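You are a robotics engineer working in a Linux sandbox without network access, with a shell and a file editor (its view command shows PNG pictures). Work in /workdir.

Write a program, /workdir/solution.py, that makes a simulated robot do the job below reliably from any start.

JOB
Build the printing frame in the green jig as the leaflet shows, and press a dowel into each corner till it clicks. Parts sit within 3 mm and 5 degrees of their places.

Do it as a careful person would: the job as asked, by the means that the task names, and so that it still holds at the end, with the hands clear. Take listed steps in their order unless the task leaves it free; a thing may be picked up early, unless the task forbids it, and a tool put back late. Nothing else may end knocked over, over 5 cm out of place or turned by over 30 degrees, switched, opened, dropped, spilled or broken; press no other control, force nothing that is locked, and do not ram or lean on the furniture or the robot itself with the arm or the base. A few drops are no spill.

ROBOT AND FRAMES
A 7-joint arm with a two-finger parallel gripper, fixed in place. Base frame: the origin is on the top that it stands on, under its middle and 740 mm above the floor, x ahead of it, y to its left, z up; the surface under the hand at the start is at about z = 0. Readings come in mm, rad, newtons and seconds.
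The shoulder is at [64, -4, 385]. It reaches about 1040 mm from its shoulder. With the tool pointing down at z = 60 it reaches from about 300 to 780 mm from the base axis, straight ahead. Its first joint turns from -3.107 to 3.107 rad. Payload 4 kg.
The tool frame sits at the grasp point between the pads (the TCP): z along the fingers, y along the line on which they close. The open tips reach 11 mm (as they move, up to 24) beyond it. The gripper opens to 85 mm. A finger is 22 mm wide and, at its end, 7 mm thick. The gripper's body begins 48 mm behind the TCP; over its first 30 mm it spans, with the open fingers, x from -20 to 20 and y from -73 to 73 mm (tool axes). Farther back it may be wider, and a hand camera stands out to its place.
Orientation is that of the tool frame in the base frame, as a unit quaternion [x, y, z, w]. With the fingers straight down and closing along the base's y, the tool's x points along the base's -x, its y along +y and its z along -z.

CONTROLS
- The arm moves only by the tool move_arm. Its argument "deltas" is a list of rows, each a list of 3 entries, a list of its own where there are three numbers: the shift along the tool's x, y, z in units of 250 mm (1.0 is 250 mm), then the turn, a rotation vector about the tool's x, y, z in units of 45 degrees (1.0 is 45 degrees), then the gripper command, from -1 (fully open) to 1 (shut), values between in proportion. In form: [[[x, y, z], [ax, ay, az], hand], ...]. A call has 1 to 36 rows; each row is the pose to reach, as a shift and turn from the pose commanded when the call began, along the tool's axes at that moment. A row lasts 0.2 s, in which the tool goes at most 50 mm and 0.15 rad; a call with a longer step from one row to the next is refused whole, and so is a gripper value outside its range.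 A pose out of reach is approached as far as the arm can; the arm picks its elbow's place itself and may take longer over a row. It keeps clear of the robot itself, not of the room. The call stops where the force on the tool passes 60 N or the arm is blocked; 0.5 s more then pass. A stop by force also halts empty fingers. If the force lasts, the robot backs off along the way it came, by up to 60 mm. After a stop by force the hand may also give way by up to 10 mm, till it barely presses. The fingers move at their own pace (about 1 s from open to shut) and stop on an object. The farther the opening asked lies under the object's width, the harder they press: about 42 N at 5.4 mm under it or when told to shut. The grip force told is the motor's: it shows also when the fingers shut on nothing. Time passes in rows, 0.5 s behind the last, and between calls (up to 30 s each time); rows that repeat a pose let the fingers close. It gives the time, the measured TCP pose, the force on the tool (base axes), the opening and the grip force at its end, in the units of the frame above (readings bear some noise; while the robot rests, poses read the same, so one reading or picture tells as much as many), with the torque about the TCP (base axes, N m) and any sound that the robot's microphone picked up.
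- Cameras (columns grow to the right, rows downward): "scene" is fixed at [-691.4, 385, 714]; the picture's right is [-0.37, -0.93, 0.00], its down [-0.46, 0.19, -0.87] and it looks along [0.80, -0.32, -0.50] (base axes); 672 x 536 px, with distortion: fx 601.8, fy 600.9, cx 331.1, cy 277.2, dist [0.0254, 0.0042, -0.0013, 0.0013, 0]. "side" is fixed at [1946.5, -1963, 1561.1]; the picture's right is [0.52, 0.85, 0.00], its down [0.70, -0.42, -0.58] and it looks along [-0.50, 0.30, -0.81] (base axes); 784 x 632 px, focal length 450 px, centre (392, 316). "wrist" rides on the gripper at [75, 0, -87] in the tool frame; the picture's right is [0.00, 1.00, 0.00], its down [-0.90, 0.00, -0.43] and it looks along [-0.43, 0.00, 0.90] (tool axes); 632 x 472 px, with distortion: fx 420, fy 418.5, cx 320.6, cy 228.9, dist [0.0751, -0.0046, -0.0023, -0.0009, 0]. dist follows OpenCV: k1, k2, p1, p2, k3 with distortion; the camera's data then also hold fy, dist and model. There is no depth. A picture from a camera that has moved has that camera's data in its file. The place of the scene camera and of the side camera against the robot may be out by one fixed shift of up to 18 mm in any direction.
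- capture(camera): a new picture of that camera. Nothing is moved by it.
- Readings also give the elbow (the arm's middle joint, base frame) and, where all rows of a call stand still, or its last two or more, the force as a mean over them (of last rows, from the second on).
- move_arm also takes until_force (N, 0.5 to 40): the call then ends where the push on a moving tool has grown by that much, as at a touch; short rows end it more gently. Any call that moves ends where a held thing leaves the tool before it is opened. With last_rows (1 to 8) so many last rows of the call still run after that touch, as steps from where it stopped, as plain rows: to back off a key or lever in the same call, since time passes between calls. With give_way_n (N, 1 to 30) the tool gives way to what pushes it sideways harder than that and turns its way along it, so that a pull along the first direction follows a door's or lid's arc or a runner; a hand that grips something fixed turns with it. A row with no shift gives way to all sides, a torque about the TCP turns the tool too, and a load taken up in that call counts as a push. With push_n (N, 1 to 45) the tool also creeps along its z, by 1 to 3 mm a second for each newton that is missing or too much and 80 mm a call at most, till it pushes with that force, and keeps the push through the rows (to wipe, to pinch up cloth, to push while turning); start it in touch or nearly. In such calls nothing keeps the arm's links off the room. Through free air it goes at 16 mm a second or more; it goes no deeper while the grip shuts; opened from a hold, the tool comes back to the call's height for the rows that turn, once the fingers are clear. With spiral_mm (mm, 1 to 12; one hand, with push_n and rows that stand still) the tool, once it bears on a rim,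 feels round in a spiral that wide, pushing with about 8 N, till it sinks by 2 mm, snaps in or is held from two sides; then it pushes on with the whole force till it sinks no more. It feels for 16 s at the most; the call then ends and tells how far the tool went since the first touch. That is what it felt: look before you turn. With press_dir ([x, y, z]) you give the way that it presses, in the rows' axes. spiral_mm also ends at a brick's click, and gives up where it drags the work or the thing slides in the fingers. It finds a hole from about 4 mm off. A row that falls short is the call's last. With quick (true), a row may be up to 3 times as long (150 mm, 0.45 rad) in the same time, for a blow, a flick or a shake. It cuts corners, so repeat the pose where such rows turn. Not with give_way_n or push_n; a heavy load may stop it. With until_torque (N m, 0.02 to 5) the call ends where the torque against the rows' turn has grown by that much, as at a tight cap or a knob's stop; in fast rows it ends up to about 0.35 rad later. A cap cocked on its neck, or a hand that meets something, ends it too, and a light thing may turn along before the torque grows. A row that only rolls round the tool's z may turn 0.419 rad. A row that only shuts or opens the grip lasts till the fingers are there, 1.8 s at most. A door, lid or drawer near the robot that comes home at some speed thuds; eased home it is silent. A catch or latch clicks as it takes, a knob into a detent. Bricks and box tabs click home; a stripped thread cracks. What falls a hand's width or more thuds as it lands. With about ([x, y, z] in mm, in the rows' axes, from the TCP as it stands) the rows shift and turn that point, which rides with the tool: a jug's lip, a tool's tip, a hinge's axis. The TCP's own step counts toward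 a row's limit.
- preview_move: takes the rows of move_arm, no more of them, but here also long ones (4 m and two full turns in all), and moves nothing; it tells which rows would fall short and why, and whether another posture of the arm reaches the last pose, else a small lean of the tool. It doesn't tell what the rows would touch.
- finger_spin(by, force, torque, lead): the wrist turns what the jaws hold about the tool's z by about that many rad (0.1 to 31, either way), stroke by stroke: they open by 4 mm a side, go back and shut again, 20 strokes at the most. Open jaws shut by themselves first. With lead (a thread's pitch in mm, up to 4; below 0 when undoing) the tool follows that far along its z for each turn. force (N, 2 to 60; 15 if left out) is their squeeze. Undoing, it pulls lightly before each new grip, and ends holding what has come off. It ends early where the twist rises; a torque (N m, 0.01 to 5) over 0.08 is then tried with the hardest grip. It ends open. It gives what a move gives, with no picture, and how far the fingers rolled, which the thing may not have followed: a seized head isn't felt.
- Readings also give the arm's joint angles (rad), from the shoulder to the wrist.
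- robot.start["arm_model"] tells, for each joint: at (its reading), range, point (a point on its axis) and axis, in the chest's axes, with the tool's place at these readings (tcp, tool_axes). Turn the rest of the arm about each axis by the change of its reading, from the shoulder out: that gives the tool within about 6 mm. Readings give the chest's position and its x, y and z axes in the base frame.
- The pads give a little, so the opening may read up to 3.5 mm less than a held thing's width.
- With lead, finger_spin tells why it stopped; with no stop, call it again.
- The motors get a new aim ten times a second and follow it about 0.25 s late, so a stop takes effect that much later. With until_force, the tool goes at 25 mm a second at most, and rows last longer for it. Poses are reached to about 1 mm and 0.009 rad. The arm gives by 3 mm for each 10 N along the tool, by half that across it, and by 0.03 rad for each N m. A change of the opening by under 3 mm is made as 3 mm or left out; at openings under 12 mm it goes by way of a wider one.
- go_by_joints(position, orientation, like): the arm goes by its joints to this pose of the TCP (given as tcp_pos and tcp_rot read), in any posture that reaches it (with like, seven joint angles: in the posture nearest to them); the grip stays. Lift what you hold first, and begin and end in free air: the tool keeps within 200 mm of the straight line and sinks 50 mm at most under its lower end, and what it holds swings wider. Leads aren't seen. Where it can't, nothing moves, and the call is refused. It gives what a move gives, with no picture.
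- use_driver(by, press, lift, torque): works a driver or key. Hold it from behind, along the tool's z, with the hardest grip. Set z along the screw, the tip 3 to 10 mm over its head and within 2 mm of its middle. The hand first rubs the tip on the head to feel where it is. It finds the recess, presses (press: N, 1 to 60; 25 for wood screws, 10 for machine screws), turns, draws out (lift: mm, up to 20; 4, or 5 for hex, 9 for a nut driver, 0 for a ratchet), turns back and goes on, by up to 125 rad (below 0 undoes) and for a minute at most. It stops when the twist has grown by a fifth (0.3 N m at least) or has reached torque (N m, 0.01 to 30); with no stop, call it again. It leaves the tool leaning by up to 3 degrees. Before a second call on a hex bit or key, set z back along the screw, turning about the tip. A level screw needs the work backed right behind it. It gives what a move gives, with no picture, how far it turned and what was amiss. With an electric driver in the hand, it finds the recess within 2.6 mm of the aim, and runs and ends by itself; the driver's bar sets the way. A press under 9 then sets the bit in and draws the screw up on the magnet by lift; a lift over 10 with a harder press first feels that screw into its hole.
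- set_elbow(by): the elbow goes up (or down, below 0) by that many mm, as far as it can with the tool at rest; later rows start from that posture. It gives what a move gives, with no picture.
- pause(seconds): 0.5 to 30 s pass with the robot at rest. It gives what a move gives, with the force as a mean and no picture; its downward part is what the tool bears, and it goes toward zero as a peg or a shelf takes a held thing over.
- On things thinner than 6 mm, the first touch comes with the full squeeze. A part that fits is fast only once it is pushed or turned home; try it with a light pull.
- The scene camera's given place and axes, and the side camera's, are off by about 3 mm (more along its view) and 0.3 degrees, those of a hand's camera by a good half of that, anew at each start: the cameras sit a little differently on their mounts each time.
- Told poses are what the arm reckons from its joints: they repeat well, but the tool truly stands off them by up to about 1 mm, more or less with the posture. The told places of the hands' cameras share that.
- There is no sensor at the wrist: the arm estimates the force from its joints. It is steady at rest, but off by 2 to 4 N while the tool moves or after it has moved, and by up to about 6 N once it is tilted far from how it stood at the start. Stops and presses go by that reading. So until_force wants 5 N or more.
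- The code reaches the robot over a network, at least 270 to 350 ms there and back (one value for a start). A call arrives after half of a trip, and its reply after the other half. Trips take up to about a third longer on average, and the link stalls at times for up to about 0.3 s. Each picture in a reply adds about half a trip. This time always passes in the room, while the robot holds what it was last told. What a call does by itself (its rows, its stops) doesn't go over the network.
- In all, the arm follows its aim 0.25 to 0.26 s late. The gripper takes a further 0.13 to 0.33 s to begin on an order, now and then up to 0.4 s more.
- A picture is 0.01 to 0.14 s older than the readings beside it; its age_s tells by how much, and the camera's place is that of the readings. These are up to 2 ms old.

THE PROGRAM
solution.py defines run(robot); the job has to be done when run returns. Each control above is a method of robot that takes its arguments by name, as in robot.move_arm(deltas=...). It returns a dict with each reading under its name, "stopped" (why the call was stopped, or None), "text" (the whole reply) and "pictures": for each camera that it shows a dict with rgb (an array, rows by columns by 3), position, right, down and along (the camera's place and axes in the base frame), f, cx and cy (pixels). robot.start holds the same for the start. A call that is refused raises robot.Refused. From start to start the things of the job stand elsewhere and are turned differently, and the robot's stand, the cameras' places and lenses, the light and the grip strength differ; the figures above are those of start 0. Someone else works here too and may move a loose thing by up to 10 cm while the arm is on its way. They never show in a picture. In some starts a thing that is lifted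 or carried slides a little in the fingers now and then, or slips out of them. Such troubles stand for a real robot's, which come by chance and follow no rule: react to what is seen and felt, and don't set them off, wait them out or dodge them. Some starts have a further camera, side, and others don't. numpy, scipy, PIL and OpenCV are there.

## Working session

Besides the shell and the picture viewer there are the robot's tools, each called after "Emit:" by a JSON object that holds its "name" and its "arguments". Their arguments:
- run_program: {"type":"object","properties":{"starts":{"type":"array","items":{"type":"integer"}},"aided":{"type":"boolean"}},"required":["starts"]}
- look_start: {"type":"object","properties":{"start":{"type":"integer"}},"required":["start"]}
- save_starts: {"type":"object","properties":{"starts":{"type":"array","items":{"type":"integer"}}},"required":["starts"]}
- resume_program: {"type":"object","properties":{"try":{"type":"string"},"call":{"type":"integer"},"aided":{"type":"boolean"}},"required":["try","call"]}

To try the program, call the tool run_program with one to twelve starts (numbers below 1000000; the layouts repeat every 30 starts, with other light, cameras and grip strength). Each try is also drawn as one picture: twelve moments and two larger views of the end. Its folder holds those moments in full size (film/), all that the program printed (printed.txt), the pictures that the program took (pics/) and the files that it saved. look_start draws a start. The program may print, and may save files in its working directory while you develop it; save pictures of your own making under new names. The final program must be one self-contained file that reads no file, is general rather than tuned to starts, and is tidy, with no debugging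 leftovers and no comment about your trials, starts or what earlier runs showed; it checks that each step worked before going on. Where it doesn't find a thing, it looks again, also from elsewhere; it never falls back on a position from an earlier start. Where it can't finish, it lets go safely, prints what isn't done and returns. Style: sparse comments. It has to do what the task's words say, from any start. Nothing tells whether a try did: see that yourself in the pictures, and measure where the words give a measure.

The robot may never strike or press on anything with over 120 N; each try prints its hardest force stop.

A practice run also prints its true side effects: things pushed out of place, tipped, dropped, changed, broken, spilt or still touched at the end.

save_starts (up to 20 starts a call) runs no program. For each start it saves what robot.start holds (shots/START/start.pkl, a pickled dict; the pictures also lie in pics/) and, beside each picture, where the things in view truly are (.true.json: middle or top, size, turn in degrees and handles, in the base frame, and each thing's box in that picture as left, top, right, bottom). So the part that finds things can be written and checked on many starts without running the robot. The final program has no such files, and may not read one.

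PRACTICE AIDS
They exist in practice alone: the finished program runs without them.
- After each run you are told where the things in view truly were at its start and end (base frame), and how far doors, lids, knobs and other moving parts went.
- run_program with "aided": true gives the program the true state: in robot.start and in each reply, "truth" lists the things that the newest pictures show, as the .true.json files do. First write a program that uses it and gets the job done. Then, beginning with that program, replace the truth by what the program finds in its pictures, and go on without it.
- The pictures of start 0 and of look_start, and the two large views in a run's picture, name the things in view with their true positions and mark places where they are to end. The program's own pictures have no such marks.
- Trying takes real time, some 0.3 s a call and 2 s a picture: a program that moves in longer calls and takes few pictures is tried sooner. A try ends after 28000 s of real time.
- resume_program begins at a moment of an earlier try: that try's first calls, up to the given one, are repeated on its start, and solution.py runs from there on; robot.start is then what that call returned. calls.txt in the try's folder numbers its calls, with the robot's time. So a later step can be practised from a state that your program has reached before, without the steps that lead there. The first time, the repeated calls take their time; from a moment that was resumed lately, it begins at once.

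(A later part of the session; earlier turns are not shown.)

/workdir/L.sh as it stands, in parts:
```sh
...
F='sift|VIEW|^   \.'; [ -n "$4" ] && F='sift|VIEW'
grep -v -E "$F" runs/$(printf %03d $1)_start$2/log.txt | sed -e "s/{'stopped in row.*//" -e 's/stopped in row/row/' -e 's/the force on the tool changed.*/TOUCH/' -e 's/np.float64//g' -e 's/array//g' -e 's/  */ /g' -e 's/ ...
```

```bash
cd /workdir; grep -n -E "=====|TROUBLE|press touch|pushed|peck|left |match|sight|check|set down|line up" runs/022_start2/log.txt | sed -e 's/  */ /g' | cut -c1-160 | head -120
```

```text
319:===== long bar [array([ 0. , -86. , 32.9]), array([ 0. , 86. , 32.9])]
342:line up [0.69 0.8 0.87]
347:line up [0.13 0.49 0.67]
352:set down 0 [0.34 0.72 1.14]
360:check long bar 0.99 [0.15 0.74 0.45] [ -0.15 -86.37 33.27]
361:===== long bar [array([ 0. , 86. , 32.9])]
384:line up [0.33 0.25 0.59]
389:set down 0 [0.42 0.36 1.05]
398:check long bar 0.98 [0.15 0.78 0.2 ] [ -0.15 -86.4 33.05]
399:check long bar 0.99 [0.59 0.26 0.23] [-0.59 85.97 33.07]
400:===== short bar [array([-136. , 0. , 32.9]), array([136. , 0. , 32.9])]
421:line up [0.9 1.24 2.22]
426:line up [0.21 0.07 1.43]
432:set down 0 [0.51 0.52 2.29]
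439:check long bar 0.90 [0.81 0.9 0.34] [ 0.81 -86.72 33.23]
440:check long bar 0.92 [0.11 0.29 0.08] [-0.11 86.03 32.92]
441:check short bar 0.94 [1.04 1.1 0.57] [-135.4 -1.04 33.47]
442:===== short bar [array([136. , 0. , 32.9])]
466:line up [0.05 1.6 1.51]
471:line up [0.25 0.42 0.3 ]
477:set down 0 [0.01 0.56 1.89]
486:check long bar 0.86 [0.13 0.81 0.38] [ -0.13 -86.78 33.28]
487:check long bar 0.86 [0.28 0.61 0.13] [ 0.28 86.2 33. ]
488:check short bar 0.94 [0.95 0.76 0.48] [-135.82 -0.95 33.38]
489:check short bar 0.94 [0.13 0.87 0.41] [135.74 -0.13 33.3 ]
511:===== dowel [array([-136. , -86. , 40.5]), array([-136. , 86. , 40.5]), array([136. , -86. , 40.5]), array([136. , 86. , 40.5])]
534:sight hole 1.00 55 [-0.14 -0.15 -0.17] [-0. -0.01 -0.11]
538:peck 0 0 [ 0.12 -0.12 -0.1 ] [ 0.7 -0.1 0.1]
540:left [ 0.52 -0.12 0.14] [0.3 0.4 0.7]
541:match [ 0.47 -0.67 -0. ]
544:===== dowel [array([-136. , -86. , 40.5]), array([-136. , 86. , 40.5]), array([136. , -86. , 40.5]), array([136. , 86. , 40.5])]
550:sight dowel 1.00 [-0.68 0.16 46.1 ] [0. 0. 1.]
554:press touch 0 [ 1.32 -0.11 8.7 ] [-1. 1.5 0. ]
563:pushed True -0.30 [-1.1 0.3 1.2]
566:===== dowel [array([-136. , 86. , 40.5]), array([136. , -86. , 40.5]), array([136. , 86. , 40.5])]
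613:===== dowel [array([-136. , 86. , 40.5]), array([136. , -86. , 40.5]), array([136. , 86. , 40.5])]
639:sight hole 1.00 61 [ 0.61 0.28 -0.3 ] [-0.05 0.02 -0.11]
643:peck 0 0 [-0.11 -0.1 0.35] [-0.8 1.7 -0.8]
645:left [-0.01 -0. -0.35] [-0.1 1. -1.1]
646:match [-0.99 -0.12 -0. ]
649:===== dowel [array([-136. , 86. , 40.5]), array([136. , -86. , 40.5]), array([136. , 86. , 40.5])]
654:sight dowel 0.95 [-2.3 -0.2 46.7] [-0. -0. 1.]
659:press touch 0 [ 0.2 -0.16 5.7 ] [ 0.7 0.5 -0.4]
663:pushed True -0.60 [-1.7 0.8 12.6]
666:===== dowel [array([136. , -86. , 40.5]), array([136. , 86. , 40.5])]
709:===== dowel [array([136. , -86. , 40.5]), array([136. , 86. , 40.5])]
736:sight hole 0.99 105 [-0.39 0.73 -0.21] [-0.08 0.02 -0.02]
740:peck 0 0 [-0.34 0.02 0.04] [-0.7 1.7 -1.1]
742:left [-0.24 0.22 0.05] [ 0.1 0.7 -2.2]
743:match [ 0.73 0.17 -0. ]
746:===== dowel [array([136. , -86. , 40.5]), array([136. , 86. , 40.5])]
751:sight dowel 1.00 [ 0.16 -3.26 42.46] [ 0.01 -0.02 1. ]
755:press touch 0 [0.38 1.06 8.4 ] [0.6 0.7 0.7]
760:pushed True -0.70 [-2.1 0.5 20.1]
763:===== dowel [array([136. , 86. , 40.5])]
801:===== dowel [array([136. , 86. , 40.5])]
822:sight hole 1.00 106 [-1.15 -1.06 -0.37] [ 0.08 -0.02 -0.33]
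826:peck 0 0 [ 0.07 0.07 -0.22] [0.4 0.9 0.8]
828:left [-0.23 0.07 -0.26] [ 1.3 -0.5 -0.1]
829:match [-1.24 0.26 -0. ]
833:===== dowel [array([136. , 86. , 40.5])]
837:sight dowel 1.00 [-2.21 2.48 48.21] [-0.01 0.02 1. ]
841:press touch 0 [ 0.16 -0.15 9.84] [0.9 0.5 0.2]
845:pushed False 8.54 [ 2.4 -2.5 33. ]
850:press touch 3 [ 0.36 -0.55 9.14] [1.6 0.4 3.5]
854:pushed False 7.84 [ 3.9 -3.7 36.3]
859:press touch 4 [ 0.56 -0.45 8.84] [1.3 1.5 3.2]
863:pushed False 7.14 [ 2.4 -2.9 37.5]
867:press touch 5 [ 0.56 -0.85 7.24] [ 0.7 -0.2 0.8]
882:pushed False -12.06 [ 0.1 1.1 49.2]
886:TROUBLE the dowel did not click
894:check long bar 0.97 [0.84 0.72 0.45] [ 0.84 -86.42 32.45]
895:check long bar 1.00 [0.81 0.75 0.44] [ 0.8 86.54 32.48]
896:check short bar 0.88 [0.14 0.4 0.25] [-135.77 -0.14 33.15]
897:check short bar 0.35 [0.23 2.69 0.05] [138.41 0.23 32.95]
967:===== dowel [array([136. , 86. , 40.5])]
972:sight dowel 0.00 [ 0.1 -1.1 40.5] [ 0. -0. 1.]
978:check long bar 1.00 [0.84 0.82 0.62] [ 0.84 -86.47 32.3 ]
979:check long bar 0.99 [0.87 0.68 0.42] [ 0.87 86.47 32.49]
980:check short bar 0.81 [0.09 0.56 0.35] [-135.64 -0.09 33.24]
981:check short bar 0.35 [0.2 2.7 0.07] [138.43 0.2 32.97]
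982:sight dowel 0.12 [-0.79 4.14 50.97] [-0.01 0.01 1. ]
983:TROUBLE the dowel does not stand where it was set
988:check long bar 1.00 [0.83 0.76 0.54] [ 0.83 -86.46 32.37]
989:check long bar 1.00 [0.88 0.63 0.39] [ 0.88 86.45 32.53]
990:check short bar 0.87 [0.2 0.6 0.43] [-135.63 -0.2 33.32]
991:check short bar 0.28 [0.19 2.62 0.12] [138.38 0.19 33.02]
1023:===== dowel [array([136. , 86. , 40.5])]
1030:TROUBLE the dowel is not where it was
1037:check long bar 1.00 [0.82 0.65 0.48] [ 0.82 -86.45 32.42]
1038:check long bar 1.00 [0.83 0.73 0.32] [ 0.83 86.5 32.59]
1039:check short bar 0.82 [0.15 0.48 0.46] [-135.68 -0.15 33.35]
1040:check short bar 0.27 [0.17 2.74 0.02] [138.45 0.17 32.92]
1076:===== dowel [array([136. , 86. , 40.5])]
1126:TROUBLE the dowel is not where it was
1133:check long bar 1.00 [0.84 0.76 0.62] [ 0.83 -86.42 32.31]
1134:check long bar 1.00 [0.89 0.75 0.39] [ 0.89 86.57 32.52]
1135:check short bar 0.84 [0.19 0.53 0.27] [-135.71 -0.19 33.17]
1136:check short bar 0.29 [0.21 2.61 0.01] [138.36 0.21 32.9 ]
1169:===== dowel [array([136. , 86. , 40.5])]
1223:TROUBLE the dowel is not where it was
1230:check long bar 1.00 [0.96 0.66 0.4 ] [ 0.96 -86.37 32.5 ]
1231:check long bar 1.00 [0.91 0.83 0.4 ] [ 0.91 86.63 32.54]
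1232:check short bar 0.81 [0.15 0.55 0.34] [-135.53 -0.15 33.23]
1233:check short bar 0.29 [0.25 2.7 0.06] [138.61 0.25 32.96]
1267:===== dowel [array([136. , 86. , 40.5])]
1326:TROUBLE the dowel is not where it was
1336:check long bar 1.00 [0.86 0.82 0.56] [ 0.86 -86.4 32.37]
1337:check long bar 1.00 [0.87 0.72 0.03] [ 0.87 86.55 32.88]
1338:check short bar 0.80 [0.18 0.54 0.42] [-135.63 -0.18 33.31]
1339:check short bar 0.28 [0.32 2.83 0.08] [138.51 0.32 32.98]
1386:===== dowel [array([136. , 86. , 40.5])]
1429:TROUBLE the dowel is not where it was
1436:check long bar 1.00 [0.9 0.74 0.54] [ 0.9 -86.46 32.38]
1437:check long bar 1.00 [0.83 0.66 0.43] [ 0.83 86.44 32.47]
1438:check short bar 0.86 [0.24 0.55 0.26] [-135.64 -0.24 33.16]
1439:check short bar 0.28 [0.18 2.3 0.04] [138.24 0.18 32.87]
1503:===== dowel [array([136. , 86. , 40.5])]
1511:TROUBLE the dowel is not where it was
1518:check long bar 1.00 [0.82 0.61 0.58] [ 0.82 -86.4 32.32]
```

View /workdir/runs/022_start2/film.png

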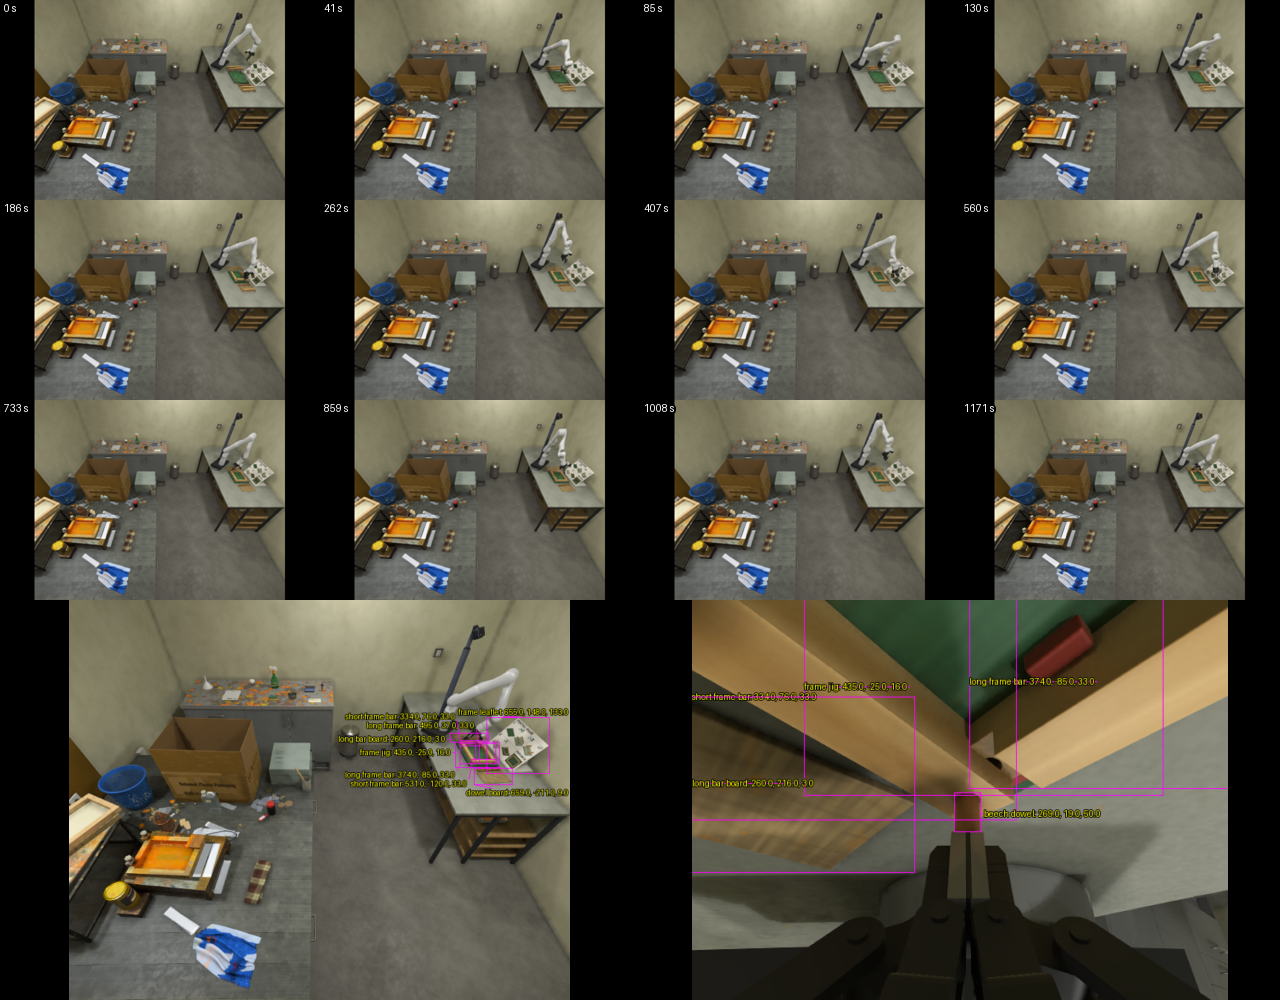

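```bash
cd /workdir; sed -n 815,900p runs/022_start2/log.txt | sed -e "s/{'stopped in row.*//" -e 's/  */ /g' | cut -c1-170; grep -n VIEW runs/022_start2/log.txt | awk -F: '$1>800 && $1<1040' | cut -c1-100
```

```text
 . 665.10 [453.7 -27.9 46.2] [-0.7 0.07 -0.71] F [ 0.5 -0.3 0.3] w 9.90 {'stops so far': '1, the hardest at 60 N'}
 . 667.70 [453.6 -26.8 126.1] [-0.71 0.07 -0.71] F [ 0.2 1.5 -1. ] w 9.90 {'stops so far': '1, the hardest at 60 N'}
 . 671.90 [398.6 -43.6 134.3] [-0.66 0.29 -0.7 ] F [ 1.5 1.9 -0.8] w 9.90 {'stops so far': '1, the hardest at 60 N'}
 . 675.30 [343.6 -31.1 143.2] [-0.58 0.43 -0.69] F [ 1.3 1.4 -0.3] w 9.90 {'stops so far': '1, the hardest at 60 N'}
 . 678.80 [292.8 -4.6 151.8] [-0.5 0.5 -0.71] F [ 0.8 1.8 -1.2] w 9.90 {'stops so far': '1, the hardest at 60 N'}
VIEW 56 [293.13 -4.24 151.71] axis [-0.5 0.5 -0.71] w 9.90
gauge dowel 1.00 20 [ 0.02 0.21 -0. ] [ 0.14 -0.1 -0. ]
sight hole 1.00 106 [-1.15 -1.06 -0.37] [ 0.08 -0.02 -0.33]
aim change [-0.2 2.05 0.02] 9.46
 . 681.30 [292.8 -3.4 88.2] [-0.5 0.5 -0.71] F [2.5 0.7 0.8] w 9.90 {'stops so far': '1, the hardest at 60 N'}
 . 683.80 [292.9 -2.7 76.2] [-0.5 0.5 -0.71] F [0.4 0.9 0.8] w 9.90 {'stops so far': '1, the hardest at 60 N'}
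peck 0 0 [ 0.07 0.07 -0.22] [0.4 0.9 0.8]
 . 685.20 [292.6 -2.7 71.2] [-0.5 0.5 -0.71] F [ 1.3 -0.5 -0.1] w 9.90 {'stops so far': '1, the hardest at 60 N'}
left [-0.23 0.07 -0.26] [ 1.3 -0.5 -0.1]
match [-1.24 0.26 -0. ]
 . 686.40 [291.8 -2.1 71.5] [-0.5 0.5 -0.71] F [ 1.2 -0.2 0.2] w 9.90 {'stops so far': '1, the hardest at 60 N'}
 . 687.60 [291.9 -2.1 71.5] [-0.5 0.5 -0.71] F [ 1.1 -0.2 0.3] w 20.50 {'stops so far': '1, the hardest at 60 N'}
 . 689.90 [291.5 -1.9 151.4] [-0.5 0.5 -0.71] F [-0.4 0.5 -1. ] w 20.90 {'stops so far': '1, the hardest at 60 N'}
===== dowel [array([136. , 86. , 40.5])]
 . 692.80 [291.6 -2. 151.5] [-0.5 0.5 -0.71] F [-0.4 0.5 -1. ] w 0.00 {'stops so far': '1, the hardest at 60 N'}
 . 695.70 [285.9 9.3 150.9] [-0.28 0. -0.96] F [-0.9 -1.1 -1.8] w 0.00 {'stops so far': '1, the hardest at 60 N'}
VIEW 57 [285.71 9.52 150.71] axis [-0.28 0. -0.96] w 0.00
sight dowel 1.00 [-2.21 2.48 48.21] [-0.01 0.02 1. ]
 . 697.70 [285.3 9.5 102.7] [-0.28 0. -0.96] F [-0.9 1. 0.3] w 0.00 {'stops so far': '1, the hardest at 60 N'}
 . 699.80 [285.8 8.9 90.6] [-0.28 0. -0.96] F [1.3 1.4 0.2] w 0.00 stopped in row 6: the force on the tool changed by as much as was aske {'stops so far': '1, the hardest
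 . 701.10 [285.7 9.2 90.6] [-0.28 0. -0.96] F [0.9 0.5 0.2] w 0.00 stopped in row 2: the force on the tool changed by as much as was aske {'stops so far': '1, the hardest
press touch 0 [ 0.16 -0.15 9.84] [0.9 0.5 0.2]
 . 703.40 [286.4 8.6 89.9] [-0.28 -0. -0.96] F [ 1.4 -1.1 15.3] w 0.00 {'stops so far': '1, the hardest at 60 N'}
 . 705.20 [286.9 8.1 89.6] [-0.28 -0. -0.96] F [ 2.7 -2.7 24. ] w 0.00 {'stops so far': '1, the hardest at 60 N'}
 . 707.00 [286.8 7.6 89.3] [-0.28 -0. -0.96] F [ 2.4 -2.5 33. ] w 0.00 {'stops so far': '1, the hardest at 60 N'}
pushed False 8.54 [ 2.4 -2.5 33. ]
 . 708.40 [285.3 9.6 93.4] [-0.28 0. -0.96] F [ 0.7 1.1 -2.5] w 0.00 {'stops so far': '1, the hardest at 60 N'}
 . 709.90 [285.8 9.3 90.5] [-0.28 0. -0.96] F [-0.1 0.9 -0.4] w 0.00 stopped in row 3: the force on the tool changed by as much as was aske {'stops so far': '1, the harde
 . 711.20 [286.1 8.8 90.4] [-0.28 0. -0.96] F [-0.7 1.2 0.3] w 0.00 stopped in row 3: the force on the tool changed by as much as was aske {'stops so far': '1, the hardes
 . 717.10 [285.9 8.8 89.9] [-0.28 0. -0.96] F [1.6 0.4 3.5] w 0.00 {'stops so far': '1, the hardest at 60 N'}
press touch 3 [ 0.36 -0.55 9.14] [1.6 0.4 3.5]
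 . 719.10 [288. 7.8 89. ] [-0.27 -0. -0.96] F [ 2.6 -1.7 17.9] w 0.00 {'stops so far': '1, the hardest at 60 N'}
 . 720.90 [288. 7.7 88.8] [-0.28 -0. -0.96] F [ 2.8 -2.1 27.9] w 0.00 {'stops so far': '1, the hardest at 60 N'}
 . 722.80 [288.1 7.6 88.6] [-0.28 -0. -0.96] F [ 3.9 -3.7 36.3] w 0.00 {'stops so far': '1, the hardest at 60 N'}
pushed False 7.84 [ 3.9 -3.7 36.3]
 . 724.20 [285.7 9.3 92.7] [-0.28 0. -0.96] F [-0.2 0.8 -1.8] w 0.00 {'stops so far': '1, the hardest at 60 N'}
 . 725.70 [286.5 9. 90. ] [-0.28 0. -0.96] F [ 1.1 0.7 -0.4] w 0.00 stopped in row 3: the force on the tool changed by as much as was aske {'stops so far': '1, the hardes
 . 727.00 [286.5 9.3 90.1] [-0.28 0. -0.96] F [0.3 0.3 0.6] w 0.00 stopped in row 2: the force on the tool changed by as much as was aske {'stops so far': '1, the hardest
 . 732.80 [286.1 8.9 89.6] [-0.28 0. -0.96] F [1.3 1.5 3.2] w 0.00 {'stops so far': '1, the hardest at 60 N'}
press touch 4 [ 0.56 -0.45 8.84] [1.3 1.5 3.2]
 . 734.80 [287.8 8.1 88.3] [-0.28 -0. -0.96] F [ 1.4 -1.9 20. ] w 0.00 {'stops so far': '1, the hardest at 60 N'}
 . 736.60 [288. 7.4 88.2] [-0.28 -0. -0.96] F [ 1.6 -2.7 28.3] w 0.00 {'stops so far': '1, the hardest at 60 N'}
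 . 738.40 [288.2 7. 87.9] [-0.28 -0. -0.96] F [ 2.4 -2.9 37.5] w 0.00 {'stops so far': '1, the hardest at 60 N'}
pushed False 7.14 [ 2.4 -2.9 37.5]
 . 739.90 [285.8 9.4 91.3] [-0.28 0. -0.96] F [ 0.4 0.3 -2.1] w 0.00 {'stops so far': '1, the hardest at 60 N'}
 . 741.30 [285.9 9.3 89.9] [-0.28 0. -0.96] F [0.7 0.5 0. ] w 0.00 stopped in row 3: the force on the tool changed by as much as was aske {'stops so far': '1, the hardest
 . 747.10 [286.1 8.5 88. ] [-0.28 0. -0.96] F [ 0.7 -0.2 0.8] w 0.00 {'stops so far': '1, the hardest at 60 N'}
press touch 5 [ 0.56 -0.85 7.24] [ 0.7 -0.2 0.8]
 . 749.30 [286.6 8. 86. ] [-0.28 0. -0.96] F [ 1.2 -1.5 10.8] w 0.00 {'stops so far': '1, the hardest at 60 N'}
 . 751.10 [285.9 9.2 77.1] [-0.28 0. -0.96] F [ 1.5 -0.6 -0.5] w 0.00 {'stops so far': '1, the hardest at 60 N'}
 . 753.00 [286.2 9.2 74.1] [-0.28 0. -0.96] F [ 0.4 -0.2 1. ] w 0.00 {'stops so far': '1, the hardest at 60 N'}
 . 754.90 [286.4 8.8 71.6] [-0.28 0. -0.96] F [0.9 1.2 1. ] w 0.00 {'stops so far': '1, the hardest at 60 N'}
 . 756.50 [285.8 8.7 69.5] [-0.28 0. -0.96] F [0. 1.8 0.3] w 0.00 {'stops so far': '1, the hardest at 60 N'}
 . 758.10 [285.8 8.8 69.1] [-0.28 0. -0.96] F [0.1 2.1 5.3] w 0.00 {'stops so far': '1, the hardest at 60 N'}
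 . 759.80 [285.8 8.8 69. ] [-0.28 0. -0.96] F [0. 2.1 8.7] w 0.00 {'stops so far': '1, the hardest at 60 N'}
 . 761.40 [285.8 8.8 69. ] [-0.28 0. -0.96] F [-0.2 2.2 14.5] w 0.00 {'stops so far': '1, the hardest at 60 N'}
 . 763.00 [285.9 8.8 69. ] [-0.28 0. -0.96] F [-0.1 -0.8 20.3] w 0.00 {'stops so far': '1, the hardest at 60 N'}
 . 764.60 [285.9 8.8 68.9] [-0.28 0. -0.96] F [-0.2 -0.8 26.1] w 0.00 {'stops so far': '1, the hardest at 60 N'}
 . 766.20 [285.8 8.8 68.9] [-0.28 0. -0.96] F [ 0.4 0.8 31.8] w 0.00 {'stops so far': '1, the hardest at 60 N'}
 . 767.80 [285.8 8.8 68.8] [-0.28 0. -0.96] F [ 0.3 0.9 37.6] w 0.00 {'stops so far': '1, the hardest at 60 N'}
 . 769.40 [285.9 8.8 68.8] [-0.28 0. -0.96] F [-0.7 -0.5 43.4] w 0.00 {'stops so far': '1, the hardest at 60 N'}
 . 771.10 [285.8 8.8 68.7] [-0.28 0.01 -0.96] F [ 0.1 1.1 49.2] w 0.00 {'stops so far': '1, the hardest at 60 N'}
pushed False -12.06 [ 0.1 1.1 49.2]
 . 772.70 [286. 9. 72.2] [-0.28 0. -0.96] F [ 1. 1. -1.] w 0.00 {'stops so far': '1, the hardest at 60 N'}
 . 773.90 [286.2 9.3 75.5] [-0.28 0. -0.96] F [ 0.1 0.5 -3.6] w 0.00 {'stops so far': '1, the hardest at 60 N'}
 . 775.60 [286.3 9.6 150.6] [-0.28 0. -0.96] F [ 1.5 1.5 -2. ] w 0.00 {'stops so far': '1, the hardest at 60 N'}
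TROUBLE the dowel did not click
 . 777.00 [286.2 9.6 150.1] [-0.28 0. -0.96] F [ 1.4 1.4 -2.2] w 9.90 {'stops so far': '1, the hardest at 60 N'}
 . 778.10 [287.1 9.6 152.8] [-0.28 0. -0.96] F [ 0.3 1.2 -2.5] w 9.90 {'stops so far': '1, the hardest at 60 N'}
 . 780.10 [287.1 9.6 152.7] [-0.28 0. -0.96] F [ 0.3 1.1 -2.6] w 84.70 {'stops so far': '1, the hardest at 60 N'}
 . 783.90 [343.7 -29.5 241.1] [-0.12 0.09 -0.99] F [-0.5 -0.1 -2.1] w 84.70 {'stops so far': '1, the hardest at 60 N'}
 . 787.50 [402. -61.5 329.1] [ 0.19 0.19 -0.96] F [-2. 1. -1.8] w 84.70 {'stops so far': '1, the hardest at 60 N'}
VIEW 58 [401.93 -61.07 329.04] axis [ 0.19 0.19 -0.96] w 84.70
inspect jig 0.87 [435.2 -25.4 -0.11] 134.97
check long bar 0.97 [0.84 0.72 0.45] [ 0.84 -86.42 32.45]
check long bar 1.00 [0.81 0.75 0.44] [ 0.8 86.54 32.48]
check short bar 0.88 [0.14 0.4 0.25] [-135.77 -0.14 33.15]
check short bar 0.35 [0.23 2.69 0.05] [138.41 0.23 32.95]
rack fit (np.float64(0.85), array([ 609.55, -170.7 , 0.17]))
 sift 34.00 [267.74 18.66 49.35] 0.78 29 0.00
 sift 34.00 [269.17 18.17 50.9 ] 0.63 23 1.00
806:VIEW 55 [453.45 -28.03 126.14] axis [-0.7   0.07 -0.71] w 45.20
820:VIEW 56 [293.13  -4.24 151.71] axis [-0.5   0.5  -0.71] w 9.90
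836:VIEW 57 [285.71   9.52 150.71] axis [-0.28  0.   -0.96] w 0.00
892:VIEW 58 [401.93 -61.07 329.04] axis [ 0.19  0.19 -0.96] w 84.70
924:VIEW 59 [331.68  -7.76 300.86] axis [-0.26  0.11 -0.96] w 84.70
947:VIEW 60 [291.25  90.27 205.18] axis [-0.12 -0.46 -0.88] w 84.70
971:VIEW 61 [285.41   9.03 151.01] axis [-0.28  0.   -0.96] w 0.00
976:VIEW 62 [401.7  -61.06 329.18] axis [ 0.2   0.19 -0.96] w 85.10
986:VIEW 63 [401.85 -61.16 328.8 ] axis [ 0.19  0.19 -0.96] w 85.10
1028:VIEW 64 [267.32  19.17 154.4 ] axis [-0.16  0.05 -0.99] w 45.20
1035:VIEW 65 [402.05 -60.88 329.2 ] axis [ 0.2   0.19 -0.96] w 85.10
```

```bash
cd /workdir; F=($(ls runs/022_start2/pics/*wrist.png | sort -t/ -k4 -n)); cat mont.py; python3 mont.py v/a.png 2 632 ${F[56]} ${F[57]} ${F[58]} ${F[60]}
```

```text
import sys,cv2,numpy as np,os
def mont(files,out='v/a.png',cols=2,w=900,lab=True):
    ims=[]
    for f in files:
        im=cv2.imread(f) if isinstance(f,str) else f
        h=int(round(im.shape[0]*w/im.shape[1]))
        im=cv2.resize(im,(w,h),interpolation=cv2.INTER_CUBIC if w>im.shape[1] else cv2.INTER_AREA)
        if lab and isinstance(f,str): cv2.putText(im,os.path.basename(f)[:-4],(5,18),0,0.6,(0,255,255),1)
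        ims.append(im)
    H=max(i.shape[0] for i in ims)
    ims=[np.vstack([i,np.zeros((H-i.shape[0],w,3),np.uint8)]) for i in ims]
    while len(ims)%cols: ims.append(ims[0]*0)
    cv2.imwrite(out,np.vstack([np.hstack(ims[i:i+cols]) for i in range(0,len(ims),cols)]))
if __name__=='__main__':
    mont(sys.argv[4:],sys.argv[1],int(sys.argv[2]),int(sys.argv[3]))
```

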